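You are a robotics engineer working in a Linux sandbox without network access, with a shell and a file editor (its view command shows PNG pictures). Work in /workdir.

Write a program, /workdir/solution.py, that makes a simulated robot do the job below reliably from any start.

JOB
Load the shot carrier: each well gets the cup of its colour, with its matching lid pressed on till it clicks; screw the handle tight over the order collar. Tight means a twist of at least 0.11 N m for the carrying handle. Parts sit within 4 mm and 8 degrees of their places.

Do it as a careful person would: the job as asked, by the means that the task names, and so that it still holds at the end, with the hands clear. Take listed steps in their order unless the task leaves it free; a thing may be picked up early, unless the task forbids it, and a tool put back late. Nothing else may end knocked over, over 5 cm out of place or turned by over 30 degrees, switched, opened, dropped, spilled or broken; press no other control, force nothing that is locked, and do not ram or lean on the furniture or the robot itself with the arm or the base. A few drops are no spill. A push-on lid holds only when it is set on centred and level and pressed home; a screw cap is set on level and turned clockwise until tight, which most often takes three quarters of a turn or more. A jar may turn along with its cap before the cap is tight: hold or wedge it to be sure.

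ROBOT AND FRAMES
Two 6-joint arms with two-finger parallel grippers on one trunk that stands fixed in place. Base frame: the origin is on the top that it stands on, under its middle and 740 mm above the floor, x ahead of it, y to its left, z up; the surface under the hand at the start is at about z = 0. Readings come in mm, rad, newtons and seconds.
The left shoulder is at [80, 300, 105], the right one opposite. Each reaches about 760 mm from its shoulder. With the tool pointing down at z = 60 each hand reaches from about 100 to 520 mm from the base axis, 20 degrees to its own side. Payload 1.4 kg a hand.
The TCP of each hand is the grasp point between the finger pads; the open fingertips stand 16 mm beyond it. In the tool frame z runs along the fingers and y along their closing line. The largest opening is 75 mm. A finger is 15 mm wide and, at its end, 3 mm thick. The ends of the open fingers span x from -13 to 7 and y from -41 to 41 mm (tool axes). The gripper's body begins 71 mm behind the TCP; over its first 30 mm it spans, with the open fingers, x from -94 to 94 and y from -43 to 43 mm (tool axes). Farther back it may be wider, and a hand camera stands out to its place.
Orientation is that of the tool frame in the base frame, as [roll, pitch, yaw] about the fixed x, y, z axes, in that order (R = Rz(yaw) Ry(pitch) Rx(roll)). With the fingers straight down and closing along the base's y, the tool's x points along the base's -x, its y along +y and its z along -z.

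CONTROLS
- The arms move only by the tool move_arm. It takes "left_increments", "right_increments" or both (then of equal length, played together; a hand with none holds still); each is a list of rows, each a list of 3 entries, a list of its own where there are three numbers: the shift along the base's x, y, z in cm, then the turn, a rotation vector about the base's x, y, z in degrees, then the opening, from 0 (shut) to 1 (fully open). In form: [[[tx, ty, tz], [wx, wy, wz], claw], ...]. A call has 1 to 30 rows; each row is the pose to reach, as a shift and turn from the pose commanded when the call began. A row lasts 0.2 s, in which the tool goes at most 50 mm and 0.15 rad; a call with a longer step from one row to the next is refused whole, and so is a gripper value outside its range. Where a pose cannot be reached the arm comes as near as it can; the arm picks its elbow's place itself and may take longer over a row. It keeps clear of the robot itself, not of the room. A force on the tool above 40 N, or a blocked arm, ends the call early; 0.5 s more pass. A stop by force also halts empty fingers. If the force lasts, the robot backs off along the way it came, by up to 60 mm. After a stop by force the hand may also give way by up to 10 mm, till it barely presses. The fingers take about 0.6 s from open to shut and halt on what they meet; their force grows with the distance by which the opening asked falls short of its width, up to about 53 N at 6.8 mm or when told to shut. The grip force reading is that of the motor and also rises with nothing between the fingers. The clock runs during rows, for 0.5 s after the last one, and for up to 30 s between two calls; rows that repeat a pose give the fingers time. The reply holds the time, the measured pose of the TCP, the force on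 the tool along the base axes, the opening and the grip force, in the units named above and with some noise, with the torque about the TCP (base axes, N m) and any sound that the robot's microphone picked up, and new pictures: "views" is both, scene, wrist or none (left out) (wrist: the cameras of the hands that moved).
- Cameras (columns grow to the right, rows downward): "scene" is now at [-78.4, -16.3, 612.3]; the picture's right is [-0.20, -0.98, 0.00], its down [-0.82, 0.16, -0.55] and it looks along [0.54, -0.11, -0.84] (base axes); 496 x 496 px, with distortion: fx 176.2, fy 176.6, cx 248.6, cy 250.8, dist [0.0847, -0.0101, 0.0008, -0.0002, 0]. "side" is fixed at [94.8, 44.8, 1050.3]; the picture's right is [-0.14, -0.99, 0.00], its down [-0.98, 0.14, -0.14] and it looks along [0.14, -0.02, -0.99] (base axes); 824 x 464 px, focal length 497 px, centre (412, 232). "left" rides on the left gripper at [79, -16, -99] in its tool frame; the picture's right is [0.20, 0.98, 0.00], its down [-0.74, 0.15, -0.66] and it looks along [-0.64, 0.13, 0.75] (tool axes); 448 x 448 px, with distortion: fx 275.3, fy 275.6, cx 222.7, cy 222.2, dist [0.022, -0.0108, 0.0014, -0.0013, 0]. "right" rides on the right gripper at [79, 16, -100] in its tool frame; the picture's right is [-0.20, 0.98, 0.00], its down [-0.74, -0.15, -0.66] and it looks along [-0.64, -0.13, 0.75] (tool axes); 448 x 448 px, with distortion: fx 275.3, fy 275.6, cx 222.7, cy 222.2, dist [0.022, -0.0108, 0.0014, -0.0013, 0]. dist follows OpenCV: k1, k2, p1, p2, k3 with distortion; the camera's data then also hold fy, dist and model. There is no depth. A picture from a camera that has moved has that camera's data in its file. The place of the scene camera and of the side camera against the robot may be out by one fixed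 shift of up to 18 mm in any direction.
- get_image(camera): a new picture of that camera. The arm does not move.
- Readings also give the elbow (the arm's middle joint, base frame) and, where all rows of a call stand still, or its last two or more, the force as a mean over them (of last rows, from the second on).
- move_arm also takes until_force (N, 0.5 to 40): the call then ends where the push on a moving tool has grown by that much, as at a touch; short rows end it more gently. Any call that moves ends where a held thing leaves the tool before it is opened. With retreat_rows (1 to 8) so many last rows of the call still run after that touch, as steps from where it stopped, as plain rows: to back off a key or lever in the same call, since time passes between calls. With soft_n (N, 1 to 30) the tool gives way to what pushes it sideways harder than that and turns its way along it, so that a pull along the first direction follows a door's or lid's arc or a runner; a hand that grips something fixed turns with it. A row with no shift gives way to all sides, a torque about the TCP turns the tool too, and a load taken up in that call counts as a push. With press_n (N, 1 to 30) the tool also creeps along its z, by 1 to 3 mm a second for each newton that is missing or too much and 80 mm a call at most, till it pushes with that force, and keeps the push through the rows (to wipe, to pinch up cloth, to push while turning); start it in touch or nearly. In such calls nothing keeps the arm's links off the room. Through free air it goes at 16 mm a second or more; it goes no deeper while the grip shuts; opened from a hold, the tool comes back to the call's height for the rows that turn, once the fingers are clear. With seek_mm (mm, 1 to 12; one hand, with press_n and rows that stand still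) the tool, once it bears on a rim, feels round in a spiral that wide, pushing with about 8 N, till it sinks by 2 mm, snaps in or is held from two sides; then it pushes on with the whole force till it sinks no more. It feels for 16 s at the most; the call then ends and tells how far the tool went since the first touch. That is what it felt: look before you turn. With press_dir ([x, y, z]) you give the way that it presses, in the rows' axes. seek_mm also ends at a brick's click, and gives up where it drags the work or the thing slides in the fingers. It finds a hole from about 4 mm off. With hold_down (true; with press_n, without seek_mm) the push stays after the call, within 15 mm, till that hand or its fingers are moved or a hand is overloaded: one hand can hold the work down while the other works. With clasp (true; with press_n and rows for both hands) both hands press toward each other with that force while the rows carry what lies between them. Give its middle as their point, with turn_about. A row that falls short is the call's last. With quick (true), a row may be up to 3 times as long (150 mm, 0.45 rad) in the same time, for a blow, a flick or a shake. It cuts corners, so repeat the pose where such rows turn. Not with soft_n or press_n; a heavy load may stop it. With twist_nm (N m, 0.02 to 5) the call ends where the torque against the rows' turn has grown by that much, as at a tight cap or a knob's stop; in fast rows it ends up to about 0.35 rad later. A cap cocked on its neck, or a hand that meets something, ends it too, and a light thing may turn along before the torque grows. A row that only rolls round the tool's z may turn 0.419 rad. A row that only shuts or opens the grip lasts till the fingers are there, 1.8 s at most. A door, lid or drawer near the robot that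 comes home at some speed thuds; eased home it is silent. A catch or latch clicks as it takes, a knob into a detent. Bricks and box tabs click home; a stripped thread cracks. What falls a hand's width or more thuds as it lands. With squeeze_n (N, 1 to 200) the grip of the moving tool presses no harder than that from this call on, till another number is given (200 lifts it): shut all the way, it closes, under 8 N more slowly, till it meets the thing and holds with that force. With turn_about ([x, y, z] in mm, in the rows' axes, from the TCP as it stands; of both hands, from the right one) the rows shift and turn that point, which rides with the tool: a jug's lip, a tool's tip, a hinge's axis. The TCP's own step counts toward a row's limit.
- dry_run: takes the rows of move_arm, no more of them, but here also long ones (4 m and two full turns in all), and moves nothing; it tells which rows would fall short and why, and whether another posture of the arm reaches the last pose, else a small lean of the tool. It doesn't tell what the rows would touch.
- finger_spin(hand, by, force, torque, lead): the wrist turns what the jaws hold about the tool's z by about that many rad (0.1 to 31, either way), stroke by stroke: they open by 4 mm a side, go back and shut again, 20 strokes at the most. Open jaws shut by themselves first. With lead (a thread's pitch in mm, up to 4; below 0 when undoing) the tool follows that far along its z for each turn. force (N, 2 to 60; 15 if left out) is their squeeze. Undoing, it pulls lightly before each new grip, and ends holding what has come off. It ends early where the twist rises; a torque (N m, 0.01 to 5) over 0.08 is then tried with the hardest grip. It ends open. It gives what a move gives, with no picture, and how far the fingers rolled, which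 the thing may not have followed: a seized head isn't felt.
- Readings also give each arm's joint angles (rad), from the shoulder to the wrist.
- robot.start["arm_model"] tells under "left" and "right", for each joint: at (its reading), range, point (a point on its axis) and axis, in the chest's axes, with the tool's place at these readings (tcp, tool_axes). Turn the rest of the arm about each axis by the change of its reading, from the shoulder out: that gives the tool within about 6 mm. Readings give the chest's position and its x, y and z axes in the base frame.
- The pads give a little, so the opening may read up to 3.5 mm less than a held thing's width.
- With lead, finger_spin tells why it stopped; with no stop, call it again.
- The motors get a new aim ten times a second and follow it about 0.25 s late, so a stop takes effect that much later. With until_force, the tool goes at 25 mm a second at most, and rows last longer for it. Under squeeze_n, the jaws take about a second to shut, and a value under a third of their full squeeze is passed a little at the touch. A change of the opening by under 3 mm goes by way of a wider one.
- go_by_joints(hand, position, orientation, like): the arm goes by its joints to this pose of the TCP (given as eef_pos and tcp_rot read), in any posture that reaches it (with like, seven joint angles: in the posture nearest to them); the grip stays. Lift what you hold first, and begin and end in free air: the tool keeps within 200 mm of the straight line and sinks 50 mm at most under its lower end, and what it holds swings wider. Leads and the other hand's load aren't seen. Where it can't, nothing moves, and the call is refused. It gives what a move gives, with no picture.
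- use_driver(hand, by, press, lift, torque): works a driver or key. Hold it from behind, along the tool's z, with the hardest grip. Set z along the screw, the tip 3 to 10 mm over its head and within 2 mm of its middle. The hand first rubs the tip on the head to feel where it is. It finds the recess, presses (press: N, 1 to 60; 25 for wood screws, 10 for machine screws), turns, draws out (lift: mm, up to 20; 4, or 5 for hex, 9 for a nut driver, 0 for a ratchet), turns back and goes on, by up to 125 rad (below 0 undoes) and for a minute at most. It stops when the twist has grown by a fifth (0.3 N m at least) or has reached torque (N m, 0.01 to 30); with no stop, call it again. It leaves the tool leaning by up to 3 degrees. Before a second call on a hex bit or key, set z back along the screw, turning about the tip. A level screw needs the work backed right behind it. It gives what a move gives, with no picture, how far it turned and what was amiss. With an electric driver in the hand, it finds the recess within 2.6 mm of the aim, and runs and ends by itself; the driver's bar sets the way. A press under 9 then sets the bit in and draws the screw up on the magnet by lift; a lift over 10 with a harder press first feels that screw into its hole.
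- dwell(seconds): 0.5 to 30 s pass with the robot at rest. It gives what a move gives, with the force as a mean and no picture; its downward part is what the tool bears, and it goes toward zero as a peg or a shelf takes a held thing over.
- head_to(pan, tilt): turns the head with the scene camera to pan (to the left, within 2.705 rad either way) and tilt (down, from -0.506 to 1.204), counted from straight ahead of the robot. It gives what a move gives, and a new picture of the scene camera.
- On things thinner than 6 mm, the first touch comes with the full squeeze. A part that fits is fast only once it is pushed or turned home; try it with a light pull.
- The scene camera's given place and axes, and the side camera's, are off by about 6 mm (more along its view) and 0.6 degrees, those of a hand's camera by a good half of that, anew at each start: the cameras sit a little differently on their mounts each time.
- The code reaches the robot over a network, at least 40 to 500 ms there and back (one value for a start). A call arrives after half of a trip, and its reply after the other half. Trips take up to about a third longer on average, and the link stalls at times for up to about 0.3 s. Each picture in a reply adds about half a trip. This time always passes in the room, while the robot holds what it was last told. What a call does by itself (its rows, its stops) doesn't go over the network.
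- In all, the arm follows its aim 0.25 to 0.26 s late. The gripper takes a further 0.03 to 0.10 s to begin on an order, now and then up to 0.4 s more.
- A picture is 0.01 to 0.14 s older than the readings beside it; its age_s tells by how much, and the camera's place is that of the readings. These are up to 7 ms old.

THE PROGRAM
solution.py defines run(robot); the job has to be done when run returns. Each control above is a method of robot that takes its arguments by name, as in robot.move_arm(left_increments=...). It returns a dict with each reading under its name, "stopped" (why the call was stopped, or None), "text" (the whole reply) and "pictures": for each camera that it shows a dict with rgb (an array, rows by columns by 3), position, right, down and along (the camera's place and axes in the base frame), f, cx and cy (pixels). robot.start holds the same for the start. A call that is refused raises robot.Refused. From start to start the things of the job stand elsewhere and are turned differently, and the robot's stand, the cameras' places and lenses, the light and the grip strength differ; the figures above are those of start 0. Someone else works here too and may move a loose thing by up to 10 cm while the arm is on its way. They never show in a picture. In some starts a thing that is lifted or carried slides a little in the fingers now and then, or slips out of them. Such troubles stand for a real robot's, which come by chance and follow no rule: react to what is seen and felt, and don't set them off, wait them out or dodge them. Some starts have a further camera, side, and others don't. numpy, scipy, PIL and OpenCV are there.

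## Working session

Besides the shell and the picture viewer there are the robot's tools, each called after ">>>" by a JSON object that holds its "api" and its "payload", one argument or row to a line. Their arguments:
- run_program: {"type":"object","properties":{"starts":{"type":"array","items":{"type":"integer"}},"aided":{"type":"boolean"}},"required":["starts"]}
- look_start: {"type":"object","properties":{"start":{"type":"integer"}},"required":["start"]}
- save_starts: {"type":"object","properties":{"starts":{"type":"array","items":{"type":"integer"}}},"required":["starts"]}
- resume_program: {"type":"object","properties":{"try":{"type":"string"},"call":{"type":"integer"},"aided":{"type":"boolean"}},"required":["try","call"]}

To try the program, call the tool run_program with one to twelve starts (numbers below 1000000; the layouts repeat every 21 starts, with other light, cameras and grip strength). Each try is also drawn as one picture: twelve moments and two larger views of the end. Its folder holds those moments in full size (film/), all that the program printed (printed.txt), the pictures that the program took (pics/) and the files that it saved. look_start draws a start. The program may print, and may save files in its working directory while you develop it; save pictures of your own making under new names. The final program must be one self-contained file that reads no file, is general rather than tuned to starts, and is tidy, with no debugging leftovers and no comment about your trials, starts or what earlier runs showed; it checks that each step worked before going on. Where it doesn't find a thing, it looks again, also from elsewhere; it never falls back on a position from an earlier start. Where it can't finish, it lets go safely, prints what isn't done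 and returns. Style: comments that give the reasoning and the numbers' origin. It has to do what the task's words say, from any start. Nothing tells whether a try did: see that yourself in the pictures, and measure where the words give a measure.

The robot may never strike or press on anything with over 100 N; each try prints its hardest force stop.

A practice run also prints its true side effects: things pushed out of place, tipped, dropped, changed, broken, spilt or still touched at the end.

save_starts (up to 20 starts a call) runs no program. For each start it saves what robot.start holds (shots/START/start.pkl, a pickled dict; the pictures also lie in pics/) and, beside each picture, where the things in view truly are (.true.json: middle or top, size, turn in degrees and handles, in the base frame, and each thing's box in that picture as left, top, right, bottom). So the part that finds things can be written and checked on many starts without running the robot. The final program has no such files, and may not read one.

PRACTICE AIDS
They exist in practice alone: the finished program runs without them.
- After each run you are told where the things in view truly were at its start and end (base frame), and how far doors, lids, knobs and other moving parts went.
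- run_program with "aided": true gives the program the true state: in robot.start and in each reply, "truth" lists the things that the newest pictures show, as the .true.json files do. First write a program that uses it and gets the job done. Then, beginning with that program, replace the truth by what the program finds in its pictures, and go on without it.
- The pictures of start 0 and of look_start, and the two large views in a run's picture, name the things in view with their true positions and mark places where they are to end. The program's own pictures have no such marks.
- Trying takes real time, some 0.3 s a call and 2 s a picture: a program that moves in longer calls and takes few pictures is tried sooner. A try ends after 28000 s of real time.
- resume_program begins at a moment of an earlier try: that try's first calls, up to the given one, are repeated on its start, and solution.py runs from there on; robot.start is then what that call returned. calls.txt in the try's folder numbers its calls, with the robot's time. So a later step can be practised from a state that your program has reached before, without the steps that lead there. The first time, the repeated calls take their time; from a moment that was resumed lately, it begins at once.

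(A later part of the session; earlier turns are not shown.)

>>> {"api": "run_program", "payload": {
  "starts": [3078,3079,3080,3081,3082,3083,3084,3085,3086,3087,3119,3130]
}}

```text
start 3078: the program ran to its end; ended at 960 s after 434 calls; force stops 0; side effects: none; picture: runs/068_start3078/film.png
truly, at the start (base frame, mm): shot carrier middle [325.0, -108.0, 25.0], turned 178.0 degrees; green shot cup middle [412.0, 89.0, 26.0], turned -117.0 degrees; yellow shot cup middle [90.0, -63.0, 26.0], turned -27.0 degrees; red shot cup middle [146.0, 157.0, 26.0], turned -168.0 degrees; order collar middle [460.0, -175.0, 10.0], turned -156.0 degrees; green shot lid middle [247.0, -425.0, 6.0], turned 130.0 degrees; yellow shot lid middle [418.0, -422.0, 6.0], turned -115.0 degrees; red shot lid middle [135.0, -180.0, 6.0], turned -169.0 degrees; carrying handle middle [252.0, 74.0, 52.0], turned 53.0 degrees; blue shot cup middle [370.0, 230.0, 26.0], turned -90.0 degrees; blue shot lid middle [350.0, -330.0, 6.0], turned -90.0 degrees; leaflet middle [609.0, -40.0, 133.0], turned -90.0 degrees
truly, at the end (base frame, mm): shot carrier middle [325.0, -107.0, 25.0], turned 177.0 degrees; green shot cup middle [284.0, -79.0, 42.0], turned -146.0 degrees; yellow shot cup middle [321.0, -158.0, 42.0], turned -125.0 degrees; red shot cup middle [369.0, -86.0, 42.0], turned 114.0 degrees; order collar middle [325.0, -107.0, 26.0], turned -148.0 degrees; green shot lid middle [284.0, -79.0, 66.0], turned -137.0 degrees; yellow shot lid middle [321.0, -158.0, 66.0], turned -66.0 degrees; red shot lid middle [369.0, -86.0, 66.0], turned -158.0 degrees; carrying handle middle [325.0, -107.0, 88.0], turned 70.0 degrees; blue shot lid middle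 [350.0, -330.0, 6.0], turned -90.0 degrees; blue shot cup middle [370.0, 230.0, 26.0], turned -90.0 degrees
The carrier is loaded: each lid clicked, and the handle took 0.26 N m.

start 3079: the program ran to its end; ended at 1058 s after 445 calls; force stops 0; side effects: none; picture: runs/068_start3079/film.png
truly, at the start (base frame, mm): shot carrier middle [389.0, 24.0, 25.0], turned 162.0 degrees; green shot cup middle [357.0, -234.0, 26.0], turned -170.0 degrees; yellow shot cup middle [295.0, 348.0, 26.0], turned 10.0 degrees; red shot cup middle [210.0, 78.0, 26.0], turned 108.0 degrees; order collar middle [577.0, -325.0, 10.0], turned 112.0 degrees; green shot lid middle [243.0, -296.0, 6.0], turned 108.0 degrees; yellow shot lid middle [162.0, -11.0, 6.0], turned 123.0 degrees; red shot lid middle [323.0, -420.0, 6.0], turned 6.0 degrees; carrying handle middle [218.0, -193.0, 52.0], turned -37.0 degrees; blue shot lid middle [400.0, -330.0, 6.0], turned -90.0 degrees; blue shot cup middle [420.0, 230.0, 26.0], turned -90.0 degrees; leaflet middle [649.0, 7.0, 133.0], turned -88.0 degrees
truly, at the end (base frame, mm): shot carrier middle [388.0, 24.0, 25.0], turned 162.0 degrees; green shot cup middle [355.0, 61.0, 42.0], turned -162.0 degrees; yellow shot cup middle [372.0, -24.0, 42.0], turned -46.0 degrees; red shot cup middle [437.0, 35.0, 42.0], turned 127.0 degrees; order collar middle [389.0, 25.0, 26.0], turned -152.0 degrees; green shot lid middle [355.0, 61.0, 66.0], turned -172.0 degrees; yellow shot lid middle [372.0, -24.0, 66.0], turned 94.0 degrees; red shot lid middle [437.0, 35.0, 66.0], turned 73.0 degrees; carrying handle middle [388.0, 24.0, 88.0], turned 24.0 degrees; blue shot lid middle [400.0, -330.0, 6.0], turned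 -90.0 degrees; blue shot cup middle [420.0, 230.0, 26.0], turned -90.0 degrees
The carrier is loaded: each lid clicked, and the handle took 0.62 N m.

start 3080: the program ran to its end; ended at 1226 s after 488 calls; force stops 0; side effects: none; picture: runs/068_start3080/film.png
truly, at the start (base frame, mm): shot carrier middle [455.0, -6.0, 25.0], turned 5.0 degrees; green shot cup middle [217.0, -61.0, 26.0], turned -24.0 degrees; yellow shot cup middle [200.0, 232.0, 26.0], turned 21.0 degrees; red shot cup middle [202.0, 65.0, 26.0], turned 62.0 degrees; order collar middle [307.0, -26.0, 10.0], turned -6.0 degrees; green shot lid middle [310.0, 168.0, 6.0], turned -31.0 degrees; yellow shot lid middle [304.0, -160.0, 6.0], turned 93.0 degrees; red shot lid middle [241.0, -283.0, 6.0], turned -160.0 degrees; carrying handle middle [398.0, -175.0, 52.0], turned -138.0 degrees; blue shot cup middle [420.0, 280.0, 26.0], turned -90.0 degrees; blue shot lid middle [400.0, -280.0, 6.0], turned -90.0 degrees; leaflet middle [659.0, 10.0, 133.0], turned -90.0 degrees
truly, at the end (base frame, mm): shot carrier middle [456.0, -6.0, 25.0], turned 4.0 degrees; green shot cup middle [500.0, -29.0, 42.0], turned -42.0 degrees; yellow shot cup middle [451.0, 43.0, 42.0], turned -29.0 degrees; red shot cup middle [414.0, -35.0, 42.0], turned 29.0 degrees; order collar middle [456.0, -6.0, 26.0], turned -9.0 degrees; green shot lid middle [500.0, -29.0, 66.0], turned -62.0 degrees; yellow shot lid middle [451.0, 43.0, 66.0], turned 115.0 degrees; red shot lid middle [414.0, -35.0, 66.0], turned -88.0 degrees; carrying handle middle [456.0, -6.0, 88.0], turned -102.0 degrees; blue shot lid middle [400.0, -280.0, 6.0], turned -90.0 degrees; blue shot cup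 middle [420.0, 280.0, 26.0], turned -90.0 degrees
Trouble with the green cup: the green cup is not where it was.
The carrier is loaded: each lid clicked, and the handle took 0.26 N m.

start 3081: the program ran to its end; ended at 1027 s after 460 calls; force stops 0; side effects: none; picture: runs/068_start3081/film.png
truly, at the start (base frame, mm): shot carrier middle [417.0, 11.0, 25.0], turned 7.0 degrees; green shot cup middle [278.0, 195.0, 26.0], turned 11.0 degrees; yellow shot cup middle [502.0, 172.0, 26.0], turned -132.0 degrees; red shot cup middle [274.0, 85.0, 26.0], turned 71.0 degrees; order collar middle [422.0, -139.0, 10.0], turned 104.0 degrees; green shot lid middle [302.0, -172.0, 6.0], turned 71.0 degrees; yellow shot lid middle [148.0, 87.0, 6.0], turned -64.0 degrees; red shot lid middle [219.0, -152.0, 6.0], turned 87.0 degrees; carrying handle middle [533.0, -263.0, 52.0], turned 153.0 degrees; blue shot cup middle [420.0, 330.0, 26.0], turned -90.0 degrees; blue shot lid middle [400.0, -230.0, 6.0], turned -90.0 degrees; leaflet middle [666.0, 36.0, 133.0], turned -91.0 degrees
truly, at the end (base frame, mm): shot carrier middle [417.0, 11.0, 25.0], turned 6.0 degrees; green shot cup middle [461.0, -9.0, 42.0], turned -10.0 degrees; yellow shot cup middle [410.0, 62.0, 42.0], turned -169.0 degrees; red shot cup middle [375.0, -18.0, 42.0], turned 52.0 degrees; order collar middle [416.0, 12.0, 26.0], turned 141.0 degrees; green shot lid middle [461.0, -9.0, 66.0], turned 78.0 degrees; yellow shot lid middle [410.0, 62.0, 66.0], turned -22.0 degrees; red shot lid middle [375.0, -18.0, 66.0], turned 105.0 degrees; carrying handle middle [417.0, 11.0, 88.0], turned -155.0 degrees; blue shot cup middle [420.0, 330.0, 26.0], turned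 -90.0 degrees; blue shot lid middle [400.0, -230.0, 6.0], turned -90.0 degrees
Trouble with the yellow cup: the yellow cup is not where it was.
The carrier is loaded: each lid clicked, and the handle took 0.42 N m.

start 3082: the program ran to its end; ended at 1022 s after 425 calls; force stops 0; side effects: none; picture: runs/068_start3082/film.png
truly, at the start (base frame, mm): shot carrier middle [426.0, -60.0, 25.0], turned 95.0 degrees; green shot cup middle [258.0, 76.0, 26.0], turned -148.0 degrees; yellow shot cup middle [302.0, 283.0, 26.0], turned -102.0 degrees; red shot cup middle [431.0, 84.0, 26.0], turned -125.0 degrees; order collar middle [427.0, -215.0, 10.0], turned -6.0 degrees; green shot lid middle [280.0, -47.0, 6.0], turned 77.0 degrees; yellow shot lid middle [338.0, -230.0, 6.0], turned 126.0 degrees; red shot lid middle [307.0, -343.0, 6.0], turned -42.0 degrees; carrying handle middle [201.0, -62.0, 52.0], turned 160.0 degrees; blue shot cup middle [420.0, 230.0, 26.0], turned -90.0 degrees; blue shot lid middle [400.0, -330.0, 6.0], turned -90.0 degrees; leaflet middle [641.0, -23.0, 133.0], turned -91.0 degrees
truly, at the end (base frame, mm): shot carrier middle [427.0, -60.0, 25.0], turned 95.0 degrees; green shot cup middle [447.0, -16.0, 42.0], turned -155.0 degrees; yellow shot cup middle [377.0, -65.0, 42.0], turned -147.0 degrees; red shot cup middle [455.0, -101.0, 42.0], turned -155.0 degrees; order collar middle [427.0, -60.0, 26.0], turned -20.0 degrees; green shot lid middle [447.0, -16.0, 66.0], turned 134.0 degrees; yellow shot lid middle [377.0, -65.0, 66.0], turned 148.0 degrees; red shot lid middle [455.0, -101.0, 66.0], turned -5.0 degrees; carrying handle middle [427.0, -60.0, 88.0], turned 163.0 degrees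; blue shot lid middle [400.0, -330.0, 6.0], turned -90.0 degrees; blue shot cup middle [420.0, 230.0, 26.0], turned -90.0 degrees
Trouble with the collar: the collar is not where it was.
The carrier is loaded: each lid clicked, and the handle took 0.35 N m.

start 3083: the program ran to its end; ended at 1013 s after 444 calls; force stops 0; side effects: none; picture: runs/068_start3083/film.png
truly, at the start (base frame, mm): shot carrier middle [226.0, -123.0, 25.0], turned 139.0 degrees; green shot cup middle [344.0, 59.0, 26.0], turned 166.0 degrees; yellow shot cup middle [274.0, 314.0, 26.0], turned -11.0 degrees; red shot cup middle [481.0, 80.0, 26.0], turned -26.0 degrees; order collar middle [410.0, -126.0, 10.0], turned 132.0 degrees; green shot lid middle [500.0, -248.0, 6.0], turned -3.0 degrees; yellow shot lid middle [484.0, -77.0, 6.0], turned 176.0 degrees; red shot lid middle [313.0, -355.0, 6.0], turned -163.0 degrees; carrying handle middle [490.0, -341.0, 52.0], turned 35.0 degrees; blue shot cup middle [420.0, 280.0, 26.0], turned -90.0 degrees; blue shot lid middle [400.0, -280.0, 6.0], turned -90.0 degrees; leaflet middle [659.0, 10.0, 133.0], turned -90.0 degrees
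truly, at the end (base frame, mm): shot carrier middle [226.0, -122.0, 25.0], turned 138.0 degrees; green shot cup middle [210.0, -75.0, 42.0], turned 174.0 degrees; yellow shot cup middle [192.0, -159.0, 42.0], turned -98.0 degrees; red shot cup middle [274.0, -133.0, 42.0], turned -62.0 degrees; order collar middle [226.0, -122.0, 26.0], turned 152.0 degrees; green shot lid middle [210.0, -75.0, 66.0], turned -4.0 degrees; yellow shot lid middle [192.0, -159.0, 66.0], turned 174.0 degrees; red shot lid middle [274.0, -133.0, 66.0], turned -112.0 degrees; carrying handle middle [226.0, -122.0, 88.0], turned 126.0 degrees; blue shot lid middle [400.0, -280.0, 6.0], turned -90.0 degrees; blue shot cup middle [420.0, 280.0, 26.0], turned -90.0 degrees
Trouble with the green cup: the green cup is not where it was.
The carrier is loaded: each lid clicked, and the handle took 0.34 N m.

start 3084: the program ran to its end; ended at 1051 s after 468 calls; force stops 0; side effects: none; picture: runs/068_start3084/film.png
truly, at the start (base frame, mm): shot carrier middle [395.0, 199.0, 25.0], turned 87.0 degrees; green shot cup middle [135.0, 96.0, 26.0], turned 178.0 degrees; yellow shot cup middle [219.0, 293.0, 26.0], turned 83.0 degrees; red shot cup middle [162.0, 375.0, 26.0], turned -114.0 degrees; order collar middle [343.0, 72.0, 10.0], turned 139.0 degrees; green shot lid middle [216.0, 201.0, 6.0], turned -32.0 degrees; yellow shot lid middle [597.0, -171.0, 6.0], turned -43.0 degrees; red shot lid middle [161.0, -115.0, 6.0], turned -156.0 degrees; carrying handle middle [395.0, -231.0, 52.0], turned 22.0 degrees; blue shot cup middle [420.0, 430.0, 26.0], turned -90.0 degrees; blue shot lid middle [400.0, -130.0, 6.0], turned -90.0 degrees; leaflet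 middle [631.0, 125.0, 133.0], turned -84.0 degrees
truly, at the end (base frame, mm): shot carrier middle [395.0, 199.0, 25.0], turned 87.0 degrees; green shot cup middle [421.0, 241.0, 42.0], turned -115.0 degrees; yellow shot cup middle [344.0, 201.0, 42.0], turned 23.0 degrees; red shot cup middle [417.0, 155.0, 42.0], turned 140.0 degrees; order collar middle [396.0, 198.0, 26.0], turned 151.0 degrees; green shot lid middle [421.0, 241.0, 66.0], turned -47.0 degrees; yellow shot lid middle [344.0, 201.0, 66.0], turned -8.0 degrees; red shot lid middle [417.0, 155.0, 66.0], turned -100.0 degrees; carrying handle middle [395.0, 199.0, 88.0], turned 146.0 degrees; blue shot cup middle [420.0, 430.0, 26.0], turned -90.0 degrees; blue shot lid middle [400.0, -130.0, 6.0], turned -90.0 degrees
The carrier is loaded: each lid clicked, and the handle took 0.31 N m.

start 3085: the program ran to its end; ended at 1066 s after 463 calls; force stops 0; side effects: none; picture: runs/068_start3085/film.png
truly, at the start (base frame, mm): shot carrier middle [417.0, -34.0, 25.0], turned -121.0 degrees; green shot cup middle [203.0, 267.0, 26.0], turned -63.0 degrees; yellow shot cup middle [305.0, 368.0, 26.0], turned 69.0 degrees; red shot cup middle [495.0, 173.0, 26.0], turned 69.0 degrees; order collar middle [517.0, -206.0, 10.0], turned -76.0 degrees; green shot lid middle [188.0, 125.0, 6.0], turned 39.0 degrees; yellow shot lid middle [275.0, -227.0, 6.0], turned 151.0 degrees; red shot lid middle [246.0, -17.0, 6.0], turned -86.0 degrees; carrying handle middle [484.0, -328.0, 52.0], turned -114.0 degrees; blue shot cup middle [420.0, 330.0, 26.0], turned -90.0 degrees; blue shot lid middle [400.0, -230.0, 6.0], turned -90.0 degrees; leaflet middle [655.0,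 80.0, 133.0], turned -89.0 degrees
truly, at the end (base frame, mm): shot carrier middle [417.0, -34.0, 25.0], turned -121.0 degrees; green shot cup middle [372.0, -58.0, 42.0], turned -139.0 degrees; yellow shot cup middle [459.0, -60.0, 42.0], turned -20.0 degrees; red shot cup middle [417.0, 16.0, 42.0], turned 48.0 degrees; order collar middle [417.0, -34.0, 26.0], turned -31.0 degrees; green shot lid middle [372.0, -58.0, 66.0], turned 3.0 degrees; yellow shot lid middle [459.0, -60.0, 66.0], turned 163.0 degrees; red shot lid middle [417.0, 16.0, 66.0], turned -66.0 degrees; carrying handle middle [417.0, -34.0, 88.0], turned -44.0 degrees; blue shot cup middle [420.0, 330.0, 26.0], turned -90.0 degrees; blue shot lid middle [400.0, -230.0, 6.0], turned -90.0 degrees
The carrier is loaded: each lid clicked, and the handle took 0.29 N m.

start 3086: the program ran to its end; ended at 1045 s after 445 calls; force stops 0; side effects: none; picture: runs/068_start3086/film.png
truly, at the start (base frame, mm): shot carrier middle [340.0, -49.0, 25.0], turned 162.0 degrees; green shot cup middle [206.0, 273.0, 26.0], turned -6.0 degrees; yellow shot cup middle [377.0, 224.0, 26.0], turned -19.0 degrees; red shot cup middle [506.0, -78.0, 26.0], turned 17.0 degrees; order collar middle [182.0, 29.0, 10.0], turned 170.0 degrees; green shot lid middle [495.0, -194.0, 6.0], turned -157.0 degrees; yellow shot lid middle [319.0, -212.0, 6.0], turned -6.0 degrees; red shot lid middle [206.0, -251.0, 6.0], turned 119.0 degrees; carrying handle middle [488.0, 216.0, 52.0], turned -138.0 degrees; blue shot cup middle [420.0, 330.0, 26.0], turned -90.0 degrees; blue shot lid middle [400.0, -230.0, 6.0], turned -90.0 degrees; leaflet middle [659.0, 60.0, 133.0], turned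 -90.0 degrees
truly, at the end (base frame, mm): shot carrier middle [345.0, -45.0, 25.0], turned 155.0 degrees; green shot cup middle [316.0, -4.0, 42.0], turned -95.0 degrees; yellow shot cup middle [323.0, -90.0, 42.0], turned -69.0 degrees; red shot cup middle [394.0, -41.0, 42.0], turned -9.0 degrees; order collar middle [346.0, -45.0, 26.0], turned 159.0 degrees; green shot lid middle [316.0, -4.0, 66.0], turned -180.0 degrees; yellow shot lid middle [323.0, -90.0, 66.0], turned 6.0 degrees; red shot lid middle [394.0, -41.0, 66.0], turned 173.0 degrees; carrying handle middle [345.0, -45.0, 88.0], turned -161.0 degrees; blue shot cup middle [420.0, 330.0, 26.0], turned -90.0 degrees; blue shot lid middle [400.0, -230.0, 6.0], turned -90.0 degrees
The carrier is loaded: each lid clicked, and the handle took 0.36 N m.

start 3087: the program ran to its end; ended at 1148 s after 461 calls; force stops 0; side effects: none; picture: runs/068_start3087/film.png
truly, at the start (base frame, mm): shot carrier middle [400.0, -102.0, 25.0], turned -70.0 degrees; green shot cup middle [301.0, 46.0, 26.0], turned 18.0 degrees; yellow shot cup middle [203.0, 221.0, 26.0], turned -10.0 degrees; red shot cup middle [218.0, -145.0, 26.0], turned 55.0 degrees; order collar middle [402.0, -263.0, 10.0], turned -35.0 degrees; green shot lid middle [426.0, -465.0, 6.0], turned -27.0 degrees; yellow shot lid middle [207.0, 45.0, 6.0], turned -46.0 degrees; red shot lid middle [588.0, -286.0, 6.0], turned 3.0 degrees; carrying handle middle [248.0, -291.0, 52.0], turned 93.0 degrees; blue shot cup middle [420.0, 230.0, 26.0], turned -90.0 degrees; blue shot lid middle [400.0, -330.0, 6.0], turned -90.0 degrees; leaflet middle [644.0, 41.0, 133.0], turned -91.0 degrees
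truly, at the end (base frame, mm): shot carrier middle [401.0, -102.0, 25.0], turned -71.0 degrees; green shot cup middle [391.0, -152.0, 42.0], turned -14.0 degrees; yellow shot cup middle [447.0, -86.0, 42.0], turned -115.0 degrees; red shot cup middle [363.0, -70.0, 42.0], turned 48.0 degrees; order collar middle [401.0, -102.0, 26.0], turned -33.0 degrees; green shot lid middle [391.0, -152.0, 66.0], turned 11.0 degrees; yellow shot lid middle [447.0, -86.0, 66.0], turned -83.0 degrees; red shot lid middle [363.0, -70.0, 66.0], turned 37.0 degrees; carrying handle middle [401.0, -102.0, 88.0], turned 178.0 degrees; blue shot lid middle [400.0, -330.0, 6.0], turned -90.0 degrees; blue shot cup middle [420.0, 230.0, 26.0], turned -90.0 degrees
The carrier is loaded: each lid clicked, and the handle took 0.33 N m.

start 3119: the program ran to its end; ended at 1033 s after 455 calls; force stops 0; side effects: none; picture: runs/068_start3119/film.png
truly, at the start (base frame, mm): shot carrier middle [342.0, -152.0, 25.0], turned 89.0 degrees; green shot cup middle [500.0, -37.0, 26.0], turned -65.0 degrees; yellow shot cup middle [152.0, 80.0, 26.0], turned 142.0 degrees; red shot cup middle [410.0, 22.0, 26.0], turned 158.0 degrees; order collar middle [361.0, -428.0, 10.0], turned 130.0 degrees; green shot lid middle [722.0, -398.0, 6.0], turned 97.0 degrees; yellow shot lid middle [307.0, -349.0, 6.0], turned 65.0 degrees; red shot lid middle [420.0, -398.0, 6.0], turned -51.0 degrees; carrying handle middle [535.0, -171.0, 52.0], turned -166.0 degrees; blue shot cup middle [276.0, 106.0, 26.0], turned -45.0 degrees; leaflet middle [634.0, 88.0, 133.0], turned -43.0 degrees; blue shot lid middle [658.0, -304.0, 6.0], turned -45.0 degrees
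truly, at the end (base frame, mm): shot carrier middle [342.0, -151.0, 25.0], turned 87.0 degrees; green shot cup middle [367.0, -109.0, 42.0], turned -66.0 degrees; yellow shot cup middle [291.0, -150.0, 42.0], turned 97.0 degrees; red shot cup middle [363.0, -196.0, 42.0], turned 112.0 degrees; order collar middle [342.0, -151.0, 26.0], turned 151.0 degrees; green shot lid middle [367.0, -109.0, 66.0], turned 138.0 degrees; yellow shot lid middle [291.0, -150.0, 66.0], turned 109.0 degrees; red shot lid middle [363.0, -196.0, 66.0], turned -18.0 degrees; carrying handle middle [342.0, -151.0, 88.0], turned -116.0 degrees; blue shot cup middle [276.0, 106.0, 26.0], turned -45.0 degrees
The carrier is loaded: each lid clicked, and the handle took 0.26 N m.

start 3130: the program ran to its end; ended at 1327 s after 538 calls; force stops 0; side effects: none; picture: runs/068_start3130/film.png
truly, at the start (base frame, mm): shot carrier middle [415.0, -53.0, 25.0], turned -169.0 degrees; green shot cup middle [600.0, 57.0, 26.0], turned -107.0 degrees; yellow shot cup middle [767.0, 37.0, 26.0], turned -104.0 degrees; red shot cup middle [511.0, -194.0, 26.0], turned -122.0 degrees; order collar middle [309.0, -210.0, 10.0], turned 114.0 degrees; green shot lid middle [255.0, 5.0, 6.0], turned -146.0 degrees; yellow shot lid middle [276.0, 154.0, 6.0], turned -166.0 degrees; red shot lid middle [76.0, -123.0, 6.0], turned -44.0 degrees; carrying handle middle [87.0, -160.0, 52.0], turned 127.0 degrees; leaflet middle [444.0, -357.0, 133.0], turned -180.0 degrees; blue shot lid middle [170.0, -100.0, 6.0], turned 180.0 degrees; blue shot cup middle [730.0, -120.0, 26.0], turned 180.0 degrees
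truly, at the end (base frame, mm): shot carrier middle [410.0, -48.0, 25.0], turned -176.0 degrees; green shot cup middle [364.0, -26.0, 42.0], turned -138.0 degrees; yellow shot cup middle [413.0, -98.0, 42.0], turned -99.0 degrees; red shot cup middle [450.0, -21.0, 42.0], turned -106.0 degrees; order collar middle [410.0, -48.0, 26.0], turned 162.0 degrees; green shot lid middle [364.0, -26.0, 66.0], turned -170.0 degrees; yellow shot lid middle [413.0, -98.0, 66.0], turned 151.0 degrees; red shot lid middle [450.0, -21.0, 66.0], turned -74.0 degrees; carrying handle middle [410.0, -48.0, 88.0], turned 151.0 degrees; leaflet middle [444.0, -357.0, 133.0], turned -180.0 degrees; blue shot lid middle [170.0, -100.0, 6.0], turned 180.0 degrees
The carrier is loaded: each lid clicked, and the handle took 0.21 N m.
```

```bash
cd /workdir; cp -r src src_068; cp solution.py dev/final_068.py; md5sum solution.py
```

```text
3b84e96c5f13ea2eb4eb8b73de9635fe  solution.py
```

>>> {"api": "run_program", "payload": {
  "starts": [3089,3090,3091,3092,3093,3094,3096,3097,3116,3140,3151,3100]
}}

```text
start 3089: the program ran to its end; ended at 1024 s after 442 calls; force stops 0; side effects: none; picture: runs/069_start3089/film.png
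truly, at the start (base frame, mm): shot carrier middle [402.0, -62.0, 25.0], turned -76.0 degrees; green shot cup middle [183.0, -126.0, 26.0], turned 92.0 degrees; yellow shot cup middle [398.0, 135.0, 26.0], turned 12.0 degrees; red shot cup middle [336.0, 215.0, 26.0], turned -108.0 degrees; order collar middle [413.0, -248.0, 10.0], turned -150.0 degrees; green shot lid middle [274.0, 133.0, 6.0], turned -95.0 degrees; yellow shot lid middle [226.0, -233.0, 6.0], turned -86.0 degrees; red shot lid middle [254.0, -338.0, 6.0], turned 111.0 degrees; carrying handle middle [143.0, -219.0, 52.0], turned -147.0 degrees; blue shot cup middle [420.0, 230.0, 26.0], turned -90.0 degrees; blue shot lid middle [400.0, -330.0, 6.0], turned -90.0 degrees; leaflet middle [630.0, 2.0, 133.0], turned -89.0 degrees
truly, at the end (base frame, mm): shot carrier middle [402.0, -62.0, 25.0], turned -78.0 degrees; green shot cup middle [386.0, -109.0, 42.0], turned 86.0 degrees; yellow shot cup middle [450.0, -52.0, 42.0], turned -6.0 degrees; red shot cup middle [368.0, -26.0, 42.0], turned -140.0 degrees; order collar middle [402.0, -62.0, 26.0], turned -105.0 degrees; green shot lid middle [386.0, -109.0, 66.0], turned -130.0 degrees; yellow shot lid middle [450.0, -52.0, 66.0], turned -6.0 degrees; red shot lid middle [368.0, -26.0, 66.0], turned 123.0 degrees; carrying handle middle [402.0, -62.0, 88.0], turned -131.0 degrees; blue shot lid middle [400.0, -330.0, 6.0], turned -90.0 degrees; blue shot cup middle [420.0, 230.0, 26.0], turned -90.0 degrees
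The carrier is loaded: each lid clicked, and the handle took 0.25 N m.

start 3090: the program ran to its end; ended at 885 s after 419 calls; force stops 0; side effects: none; picture: runs/069_start3090/film.png
truly, at the start (base frame, mm): shot carrier middle [286.0, -36.0, 25.0], turned -88.0 degrees; green shot cup middle [149.0, -158.0, 26.0], turned 46.0 degrees; yellow shot cup middle [348.0, 106.0, 26.0], turned -14.0 degrees; red shot cup middle [184.0, 196.0, 26.0], turned -65.0 degrees; order collar middle [480.0, -283.0, 10.0], turned 122.0 degrees; green shot lid middle [423.0, -110.0, 6.0], turned 126.0 degrees; yellow shot lid middle [203.0, 106.0, 6.0], turned -135.0 degrees; red shot lid middle [300.0, -191.0, 6.0], turned -25.0 degrees; carrying handle middle [129.0, 9.0, 52.0], turned 97.0 degrees; blue shot cup middle [370.0, 280.0, 26.0], turned -90.0 degrees; blue shot lid middle [350.0, -280.0, 6.0], turned -90.0 degrees; leaflet middle [598.0, 15.0, 133.0], turned -93.0 degrees
truly, at the end (base frame, mm): shot carrier middle [286.0, -35.0, 25.0], turned -89.0 degrees; green shot cup middle [261.0, -79.0, 42.0], turned 94.0 degrees; yellow shot cup middle [335.0, -34.0, 42.0], turned -30.0 degrees; red shot cup middle [259.0, 8.0, 42.0], turned -120.0 degrees; order collar middle [286.0, -35.0, 26.0], turned 159.0 degrees; green shot lid middle [261.0, -79.0, 66.0], turned 96.0 degrees; yellow shot lid middle [335.0, -34.0, 66.0], turned -132.0 degrees; red shot lid middle [259.0, 8.0, 66.0], turned -24.0 degrees; carrying handle middle [286.0, -35.0, 88.0], turned 109.0 degrees; blue shot lid middle [350.0, -280.0, 6.0], turned -90.0 degrees; blue shot cup middle [370.0, 280.0, 26.0], turned -90.0 degrees
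Trouble with the red lid: the red lid is not where it was.
The carrier is loaded: each lid clicked, and the handle took 0.30 N m.

start 3091: the program ran to its end; ended at 973 s after 447 calls; force stops 0; side effects: none; picture: runs/069_start3091/film.png
truly, at the start (base frame, mm): shot carrier middle [439.0, -59.0, 25.0], turned -6.0 degrees; green shot cup middle [417.0, 92.0, 26.0], turned 56.0 degrees; yellow shot cup middle [245.0, 185.0, 26.0], turned -129.0 degrees; red shot cup middle [254.0, 46.0, 26.0], turned 100.0 degrees; order collar middle [480.0, -342.0, 10.0], turned 73.0 degrees; green shot lid middle [599.0, -378.0, 6.0], turned -5.0 degrees; yellow shot lid middle [342.0, -219.0, 6.0], turned 64.0 degrees; red shot lid middle [256.0, -97.0, 6.0], turned -156.0 degrees; carrying handle middle [314.0, -20.0, 52.0], turned 172.0 degrees; blue shot lid middle [400.0, -380.0, 6.0], turned -90.0 degrees; blue shot cup middle [420.0, 180.0, 26.0], turned -90.0 degrees; leaflet middle [658.0, -87.0, 133.0], turned -88.0 degrees
truly, at the end (base frame, mm): shot carrier middle [439.0, -59.0, 25.0], turned -6.0 degrees; green shot cup middle [479.0, -88.0, 42.0], turned 52.0 degrees; yellow shot cup middle [444.0, -9.0, 42.0], turned -148.0 degrees; red shot cup middle [394.0, -79.0, 42.0], turned 46.0 degrees; order collar middle [440.0, -59.0, 26.0], turned 151.0 degrees; green shot lid middle [479.0, -88.0, 66.0], turned 1.0 degrees; yellow shot lid middle [444.0, -9.0, 66.0], turned 106.0 degrees; red shot lid middle [394.0, -79.0, 66.0], turned -167.0 degrees; carrying handle middle [439.0, -59.0, 88.0], turned -175.0 degrees; blue shot lid middle [400.0, -380.0, 6.0], turned -90.0 degrees; blue shot cup middle [420.0,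 180.0, 26.0], turned -90.0 degrees
Trouble with the yellow lid: the yellow lid is not where it was.
The carrier is loaded: each lid clicked, and the handle took 0.33 N m.

start 3092: the program ran to its end; ended at 996 s after 464 calls; force stops 0; side effects: none; picture: runs/069_start3092/film.png
truly, at the start (base frame, mm): shot carrier middle [409.0, -107.0, 25.0], turned -175.0 degrees; green shot cup middle [203.0, 260.0, 26.0], turned -137.0 degrees; yellow shot cup middle [372.0, 101.0, 26.0], turned -25.0 degrees; red shot cup middle [279.0, 159.0, 26.0], turned -108.0 degrees; order collar middle [313.0, -285.0, 10.0], turned 11.0 degrees; green shot lid middle [492.0, 99.0, 6.0], turned -19.0 degrees; yellow shot lid middle [268.0, -162.0, 6.0], turned 174.0 degrees; red shot lid middle [475.0, -363.0, 6.0], turned 89.0 degrees; carrying handle middle [299.0, -428.0, 52.0], turned -15.0 degrees; blue shot cup middle [420.0, 230.0, 26.0], turned -90.0 degrees; blue shot lid middle [400.0, -330.0, 6.0], turned -90.0 degrees; leaflet middle [660.0, -72.0, 133.0], turned -92.0 degrees
truly, at the end (base frame, mm): shot carrier middle [408.0, -105.0, 25.0], turned -178.0 degrees; green shot cup middle [363.0, -81.0, 42.0], turned 143.0 degrees; yellow shot cup middle [409.0, -156.0, 42.0], turned -58.0 degrees; red shot cup middle [449.0, -79.0, 42.0], turned -145.0 degrees; order collar middle [408.0, -105.0, 26.0], turned 73.0 degrees; green shot lid middle [363.0, -81.0, 66.0], turned -48.0 degrees; yellow shot lid middle [409.0, -156.0, 66.0], turned 139.0 degrees; red shot lid middle [449.0, -79.0, 66.0], turned 126.0 degrees; carrying handle middle [408.0, -105.0, 88.0], turned 76.0 degrees; blue shot lid middle [400.0, -330.0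, 6.0], turned -90.0 degrees; blue shot cup middle [420.0, 230.0, 26.0], turned -90.0 degrees
Trouble with the yellow lid: the yellow lid is not where it was.
The carrier is loaded: each lid clicked, and the handle took 0.24 N m.

start 3093: the program ran to its end; ended at 1085 s after 446 calls; force stops 0; side effects: none; picture: runs/069_start3093/film.png
truly, at the start (base frame, mm): shot carrier middle [273.0, 0.0, 25.0], turned 45.0 degrees; green shot cup middle [72.0, 144.0, 26.0], turned 123.0 degrees; yellow shot cup middle [226.0, 195.0, 26.0], turned -153.0 degrees; red shot cup middle [375.0, 190.0, 26.0], turned 138.0 degrees; order collar middle [484.0, -222.0, 10.0], turned 115.0 degrees; green shot lid middle [490.0, -382.0, 6.0], turned -119.0 degrees; yellow shot lid middle [267.0, -191.0, 6.0], turned -163.0 degrees; red shot lid middle [237.0, -329.0, 6.0], turned 25.0 degrees; carrying handle middle [443.0, 99.0, 52.0], turned -93.0 degrees; blue shot cup middle [370.0, 280.0, 26.0], turned -90.0 degrees; blue shot lid middle [350.0, -280.0, 6.0], turned -90.0 degrees; leaflet middle [608.0, 29.0, 133.0], turned -92.0 degrees
truly, at the end (base frame, mm): shot carrier middle [274.0, 1.0, 25.0], turned 42.0 degrees; green shot cup middle [322.0, 12.0, 42.0], turned 126.0 degrees; yellow shot cup middle [240.0, 39.0, 42.0], turned 163.0 degrees; red shot cup middle [259.0, -46.0, 42.0], turned 106.0 degrees; order collar middle [274.0, 2.0, 26.0], turned 168.0 degrees; green shot lid middle [322.0, 12.0, 66.0], turned -59.0 degrees; yellow shot lid middle [240.0, 39.0, 66.0], turned -131.0 degrees; red shot lid middle [259.0, -46.0, 66.0], turned 116.0 degrees; carrying handle middle [274.0, 1.0, 88.0], turned -83.0 degrees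; blue shot cup middle [370.0, 280.0, 26.0], turned -90.0 degrees; blue shot lid middle [350.0, -280.0, 6.0], turned -90.0 degrees
The carrier is loaded: each lid clicked, and the handle took 0.26 N m.

start 3094: the program ran to its end; ended at 981 s after 441 calls; force stops 0; side effects: none; picture: runs/069_start3094/film.png
truly, at the start (base frame, mm): shot carrier middle [251.0, 144.0, 25.0], turned 17.0 degrees; green shot cup middle [164.0, -151.0, 26.0], turned 113.0 degrees; yellow shot cup middle [270.0, -47.0, 26.0], turned -114.0 degrees; red shot cup middle [451.0, 175.0, 26.0], turned 117.0 degrees; order collar middle [348.0, -33.0, 10.0], turned 61.0 degrees; green shot lid middle [460.0, 47.0, 6.0], turned -162.0 degrees; yellow shot lid middle [236.0, -304.0, 6.0], turned -11.0 degrees; red shot lid middle [367.0, -170.0, 6.0], turned -132.0 degrees; carrying handle middle [273.0, -206.0, 52.0], turned -94.0 degrees; blue shot cup middle [420.0, 280.0, 26.0], turned -90.0 degrees; blue shot lid middle [400.0, -280.0, 6.0], turned -90.0 degrees; leaflet middle [658.0, -16.0, 133.0], turned -91.0 degrees
truly, at the end (base frame, mm): shot carrier middle [251.0, 144.0, 25.0], turned 17.0 degrees; green shot cup middle [299.0, 133.0, 42.0], turned -174.0 degrees; yellow shot cup middle [236.0, 191.0, 42.0], turned -67.0 degrees; red shot cup middle [217.0, 108.0, 42.0], turned 103.0 degrees; order collar middle [251.0, 144.0, 26.0], turned 85.0 degrees; green shot lid middle [299.0, 133.0, 66.0], turned -165.0 degrees; yellow shot lid middle [236.0, 191.0, 66.0], turned 13.0 degrees; red shot lid middle [217.0, 108.0, 66.0], turned -45.0 degrees; carrying handle middle [251.0, 144.0, 88.0], turned 20.0 degrees; blue shot lid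 middle [400.0, -280.0, 6.0], turned -90.0 degrees; blue shot cup middle [420.0, 280.0, 26.0], turned -90.0 degrees
The carrier is loaded: each lid clicked, and the handle took 0.30 N m.

start 3096: the program ran to its end; ended at 1016 s after 427 calls; force stops 0; side effects: none; picture: runs/069_start3096/film.png
truly, at the start (base frame, mm): shot carrier middle [173.0, 41.0, 25.0], turned -60.0 degrees; green shot cup middle [363.0, 114.0, 26.0], turned 12.0 degrees; yellow shot cup middle [346.0, -60.0, 26.0], turned -73.0 degrees; red shot cup middle [470.0, 191.0, 26.0], turned 73.0 degrees; order collar middle [488.0, 46.0, 10.0], turned -8.0 degrees; green shot lid middle [580.0, -279.0, 6.0], turned 94.0 degrees; yellow shot lid middle [438.0, -58.0, 6.0], turned 79.0 degrees; red shot lid middle [207.0, -206.0, 6.0], turned 157.0 degrees; carrying handle middle [430.0, 22.0, 52.0], turned -53.0 degrees; blue shot cup middle [420.0, 330.0, 26.0], turned -90.0 degrees; blue shot lid middle [400.0, -230.0, 6.0], turned -90.0 degrees; leaflet middle [659.0, 60.0, 133.0], turned -90.0 degrees
truly, at the end (base frame, mm): shot carrier middle [173.0, 41.0, 25.0], turned -62.0 degrees; green shot cup middle [171.0, -10.0, 42.0], turned -29.0 degrees; yellow shot cup middle [217.0, 64.0, 42.0], turned -48.0 degrees; red shot cup middle [131.0, 67.0, 42.0], turned 9.0 degrees; order collar middle [173.0, 41.0, 26.0], turned -137.0 degrees; green shot lid middle [171.0, -10.0, 66.0], turned 158.0 degrees; yellow shot lid middle [217.0, 64.0, 66.0], turned 61.0 degrees; red shot lid middle [131.0, 67.0, 66.0], turned -128.0 degrees; carrying handle middle [173.0, 41.0, 88.0], turned -46.0 degrees; blue shot cup middle [420.0, 330.0, 26.0], turned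 -90.0 degrees; blue shot lid middle [400.0, -230.0, 6.0], turned -90.0 degrees
The carrier is loaded: each lid clicked, and the handle took 0.29 N m.

start 3097: the program ran to its end; ended at 1052 s after 450 calls; force stops 0; side effects: none; picture: runs/069_start3097/film.png
truly, at the start (base frame, mm): shot carrier middle [369.0, -18.0, 25.0], turned -81.0 degrees; green shot cup middle [290.0, 161.0, 26.0], turned 18.0 degrees; yellow shot cup middle [196.0, 89.0, 26.0], turned -2.0 degrees; red shot cup middle [403.0, 150.0, 26.0], turned 26.0 degrees; order collar middle [274.0, -190.0, 10.0], turned -35.0 degrees; green shot lid middle [270.0, -325.0, 6.0], turned -33.0 degrees; yellow shot lid middle [365.0, -207.0, 6.0], turned -16.0 degrees; red shot lid middle [128.0, -96.0, 6.0], turned 106.0 degrees; carrying handle middle [517.0, -69.0, 52.0], turned -127.0 degrees; blue shot cup middle [420.0, 230.0, 26.0], turned -90.0 degrees; blue shot lid middle [400.0, -330.0, 6.0], turned -90.0 degrees; leaflet middle [659.0, -40.0, 133.0], turned -90.0 degrees
truly, at the end (base frame, mm): shot carrier middle [367.0, -17.0, 25.0], turned -86.0 degrees; green shot cup middle [345.0, -63.0, 42.0], turned -6.0 degrees; yellow shot cup middle [416.0, -14.0, 42.0], turned -39.0 degrees; red shot cup middle [338.0, 23.0, 42.0], turned 28.0 degrees; order collar middle [367.0, -17.0, 26.0], turned -26.0 degrees; green shot lid middle [345.0, -63.0, 66.0], turned 29.0 degrees; yellow shot lid middle [416.0, -14.0, 66.0], turned 2.0 degrees; red shot lid middle [338.0, 23.0, 66.0], turned 142.0 degrees; carrying handle middle [367.0, -17.0, 88.0], turned -82.0 degrees; blue shot lid middle [400.0, -330.0, 6.0], turned -90.0 degrees; blue shot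 cup middle [420.0, 230.0, 26.0], turned -90.0 degrees
The carrier is loaded: each lid clicked, and the handle took 0.24 N m.

start 3116: the program ran to its end; ended at 920 s after 403 calls; force stops 0; side effects: none; picture: runs/069_start3116/film.png
truly, at the start (base frame, mm): shot carrier middle [439.0, 121.0, 25.0], turned -49.0 degrees; green shot cup middle [327.0, 36.0, 26.0], turned -6.0 degrees; yellow shot cup middle [320.0, 230.0, 26.0], turned 175.0 degrees; red shot cup middle [423.0, 347.0, 26.0], turned 84.0 degrees; order collar middle [332.0, -88.0, 10.0], turned 16.0 degrees; green shot lid middle [230.0, -84.0, 6.0], turned -111.0 degrees; yellow shot lid middle [202.0, 137.0, 6.0], turned -136.0 degrees; red shot lid middle [110.0, 99.0, 6.0], turned -64.0 degrees; carrying handle middle [51.0, -136.0, 52.0], turned -106.0 degrees; blue shot lid middle [191.0, -163.0, 6.0], turned -135.0 degrees; blue shot cup middle [601.0, 219.0, 26.0], turned -135.0 degrees; leaflet middle [566.0, -117.0, 133.0], turned -138.0 degrees
truly, at the end (base frame, mm): shot carrier middle [440.0, 126.0, 25.0], turned -54.0 degrees; green shot cup middle [445.0, 77.0, 42.0], turned 8.0 degrees; yellow shot cup middle [481.0, 156.0, 42.0], turned 165.0 degrees; red shot cup middle [394.0, 147.0, 42.0], turned 45.0 degrees; order collar middle [441.0, 126.0, 26.0], turned 106.0 degrees; green shot lid middle [445.0, 77.0, 66.0], turned -81.0 degrees; yellow shot lid middle [481.0, 156.0, 66.0], turned -128.0 degrees; red shot lid middle [394.0, 147.0, 66.0], turned -38.0 degrees; carrying handle middle [440.0, 126.0, 88.0], turned 44.0 degrees; blue shot lid middle [191.0, -163.0, 6.0], turned -135.0 degrees; blue shot cup middle [601.0,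 219.0, 26.0], turned -135.0 degrees
The carrier is loaded: each lid clicked, and the handle took 0.23 N m.

start 3140: the program ran to its end; ended at 1061 s after 483 calls; force stops 0; side effects: none; picture: runs/069_start3140/film.png
truly, at the start (base frame, mm): shot carrier middle [342.0, -152.0, 25.0], turned 89.0 degrees; green shot cup middle [500.0, -37.0, 26.0], turned -65.0 degrees; yellow shot cup middle [152.0, 80.0, 26.0], turned 142.0 degrees; red shot cup middle [410.0, 22.0, 26.0], turned 158.0 degrees; order collar middle [361.0, -428.0, 10.0], turned 130.0 degrees; green shot lid middle [722.0, -398.0, 6.0], turned 97.0 degrees; yellow shot lid middle [307.0, -349.0, 6.0], turned 65.0 degrees; red shot lid middle [420.0, -398.0, 6.0], turned -51.0 degrees; carrying handle middle [535.0, -171.0, 52.0], turned -166.0 degrees; blue shot cup middle [276.0, 106.0, 26.0], turned -45.0 degrees; leaflet middle [634.0, 88.0, 133.0], turned -43.0 degrees; blue shot lid middle [658.0, -304.0, 6.0], turned -45.0 degrees
truly, at the end (base frame, mm): shot carrier middle [342.0, -152.0, 25.0], turned 89.0 degrees; green shot cup middle [367.0, -110.0, 42.0], turned -70.0 degrees; yellow shot cup middle [291.0, -152.0, 42.0], turned 98.0 degrees; red shot cup middle [365.0, -196.0, 42.0], turned 154.0 degrees; order collar middle [342.0, -152.0, 26.0], turned 152.0 degrees; green shot lid middle [367.0, -110.0, 66.0], turned 137.0 degrees; yellow shot lid middle [291.0, -152.0, 66.0], turned 111.0 degrees; red shot lid middle [365.0, -196.0, 66.0], turned -17.0 degrees; carrying handle middle [342.0, -152.0, 88.0], turned -113.0 degrees; blue shot cup middle [276.0, 106.0, 26.0], turned -45.0 degrees
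Trouble with the green cup: the green cup has slid to the fingertips.
The carrier is loaded: each lid clicked, and the handle took 0.28 N m.

start 3151: the program ran to its end; ended at 1492 s after 543 calls; force stops 0; side effects: none; picture: runs/069_start3151/film.png
truly, at the start (base frame, mm): shot carrier middle [415.0, -53.0, 25.0], turned -169.0 degrees; green shot cup middle [600.0, 57.0, 26.0], turned -107.0 degrees; yellow shot cup middle [767.0, 37.0, 26.0], turned -104.0 degrees; red shot cup middle [511.0, -194.0, 26.0], turned -122.0 degrees; order collar middle [309.0, -210.0, 10.0], turned 114.0 degrees; green shot lid middle [255.0, 5.0, 6.0], turned -146.0 degrees; yellow shot lid middle [276.0, 154.0, 6.0], turned -166.0 degrees; red shot lid middle [76.0, -123.0, 6.0], turned -44.0 degrees; carrying handle middle [87.0, -160.0, 52.0], turned 127.0 degrees; leaflet middle [444.0, -357.0, 133.0], turned -180.0 degrees; blue shot lid middle [170.0, -100.0, 6.0], turned 180.0 degrees; blue shot cup middle [730.0, -120.0, 26.0], turned 180.0 degrees
truly, at the end (base frame, mm): shot carrier middle [411.0, -51.0, 25.0], turned -174.0 degrees; green shot cup middle [366.0, -32.0, 42.0], turned -133.0 degrees; yellow shot cup middle [416.0, -101.0, 42.0], turned -100.0 degrees; red shot cup middle [450.0, -22.0, 42.0], turned -103.0 degrees; order collar middle [412.0, -51.0, 26.0], turned 164.0 degrees; green shot lid middle [366.0, -32.0, 66.0], turned -168.0 degrees; yellow shot lid middle [416.0, -101.0, 66.0], turned 154.0 degrees; red shot lid middle [450.0, -22.0, 66.0], turned -71.0 degrees; carrying handle middle [411.0, -51.0, 88.0], turned 159.0 degrees; leaflet middle [444.0, -357.0, 133.0], turned -180.0 degrees;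 blue shot lid middle [170.0, -100.0, 6.0], turned 180.0 degrees
Trouble with the handle: the right arm does not reach [402. -42. 169.].
The carrier is loaded: each lid clicked, and the handle took 0.26 N m.

start 3100: the program ran to its end; ended at 1154 s after 447 calls; force stops 0; side effects: none; picture: runs/069_start3100/film.png
truly, at the start (base frame, mm): shot carrier middle [389.0, 24.0, 25.0], turned 162.0 degrees; green shot cup middle [357.0, -234.0, 26.0], turned -170.0 degrees; yellow shot cup middle [295.0, 348.0, 26.0], turned 10.0 degrees; red shot cup middle [210.0, 78.0, 26.0], turned 108.0 degrees; order collar middle [577.0, -325.0, 10.0], turned 112.0 degrees; green shot lid middle [243.0, -296.0, 6.0], turned 108.0 degrees; yellow shot lid middle [162.0, -11.0, 6.0], turned 123.0 degrees; red shot lid middle [323.0, -420.0, 6.0], turned 6.0 degrees; carrying handle middle [218.0, -193.0, 52.0], turned -37.0 degrees; blue shot lid middle [400.0, -330.0, 6.0], turned -90.0 degrees; blue shot cup middle [420.0, 230.0, 26.0], turned -90.0 degrees; leaflet middle [649.0, 7.0, 133.0], turned -88.0 degrees
truly, at the end (base frame, mm): shot carrier middle [388.0, 24.0, 25.0], turned 161.0 degrees; green shot cup middle [354.0, 62.0, 42.0], turned -162.0 degrees; yellow shot cup middle [371.0, -23.0, 42.0], turned -45.0 degrees; red shot cup middle [437.0, 35.0, 42.0], turned 128.0 degrees; order collar middle [388.0, 25.0, 26.0], turned -152.0 degrees; green shot lid middle [354.0, 62.0, 66.0], turned -173.0 degrees; yellow shot lid middle [371.0, -23.0, 66.0], turned 92.0 degrees; red shot lid middle [437.0, 35.0, 66.0], turned 72.0 degrees; carrying handle middle [388.0, 24.0, 88.0], turned 20.0 degrees; blue shot lid middle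 [400.0, -330.0, 6.0], turned -90.0 degrees; blue shot cup middle [420.0, 230.0, 26.0], turned -90.0 degrees
The carrier is loaded: each lid clicked, and the handle took 0.35 N m.
```

```bash
cd /workdir; python3 - <<'E'
import cv2,glob,numpy as np
rows=[]
for r in ('069_start3151','069_start3140'):
    film=cv2.imread(f'runs/{r}/film.png')[600:,120:520]
    last=[f for f in sorted(glob.glob(f'runs/{r}/pics/*.png')) if 'scene' not in f and 'side' not in f][-1]
    rows.append(np.hstack([cv2.resize(film,(400,400)),cv2.resize(cv2.imread(last)[::-1,::-1],(400,400))]))
cv2.imwrite('out/ends.png',np.vstack(rows))
E
md5sum solution.py runs/068_start3078/solution.py runs/069_start3100/solution.py; cat runs/06[89]_*/printed.txt | grep Trouble | sed 's/Trouble with the [a-z ]*: the [a-z]* *\(cup\|lid\)* *//' | sort | uniq -c; cat runs/06[89]_*/printed.txt | grep -o "took [0-9.]*" | sort | sed -n '1p;$p'; ls -d runs/06[89]_* | sed 's/.*start//' | awk '{print $1%21}' | sort -nu | wc -l; grep -c -i "truth\|# DEV\|pickle" solution.py
```

```text
3b84e96c5f13ea2eb4eb8b73de9635fe  solution.py
3b84e96c5f13ea2eb4eb8b73de9635fe  runs/068_start3078/solution.py
3b84e96c5f13ea2eb4eb8b73de9635fe  runs/069_start3100/solution.py
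      1 arm does not reach [402. -42. 169.].
      1 has slid to the fingertips.
      7 is not where it was.
took 0.21
took 0.62
21
0
```

View /workdir/out/ends.png

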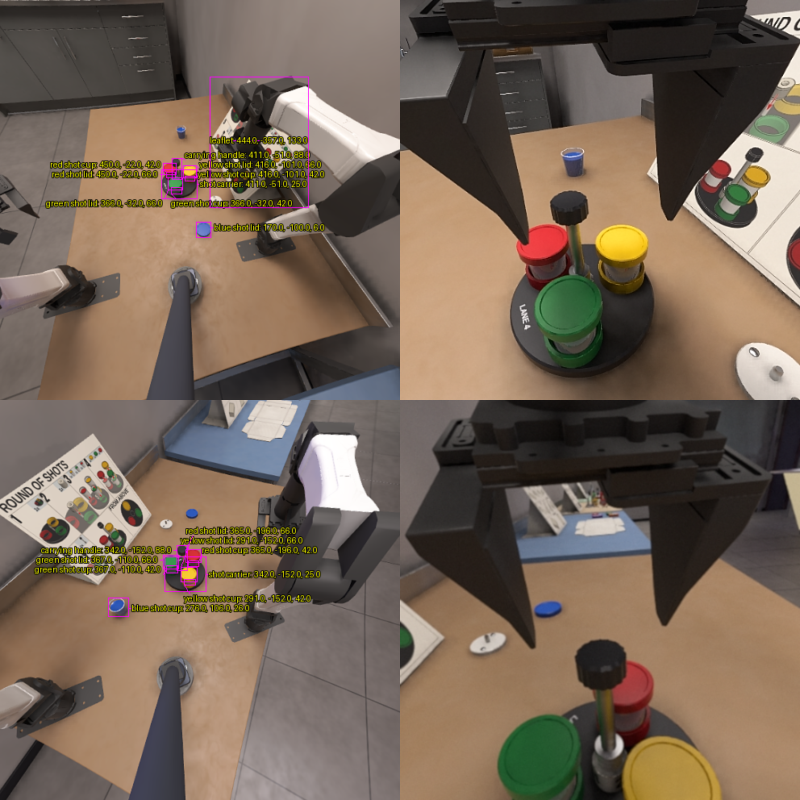

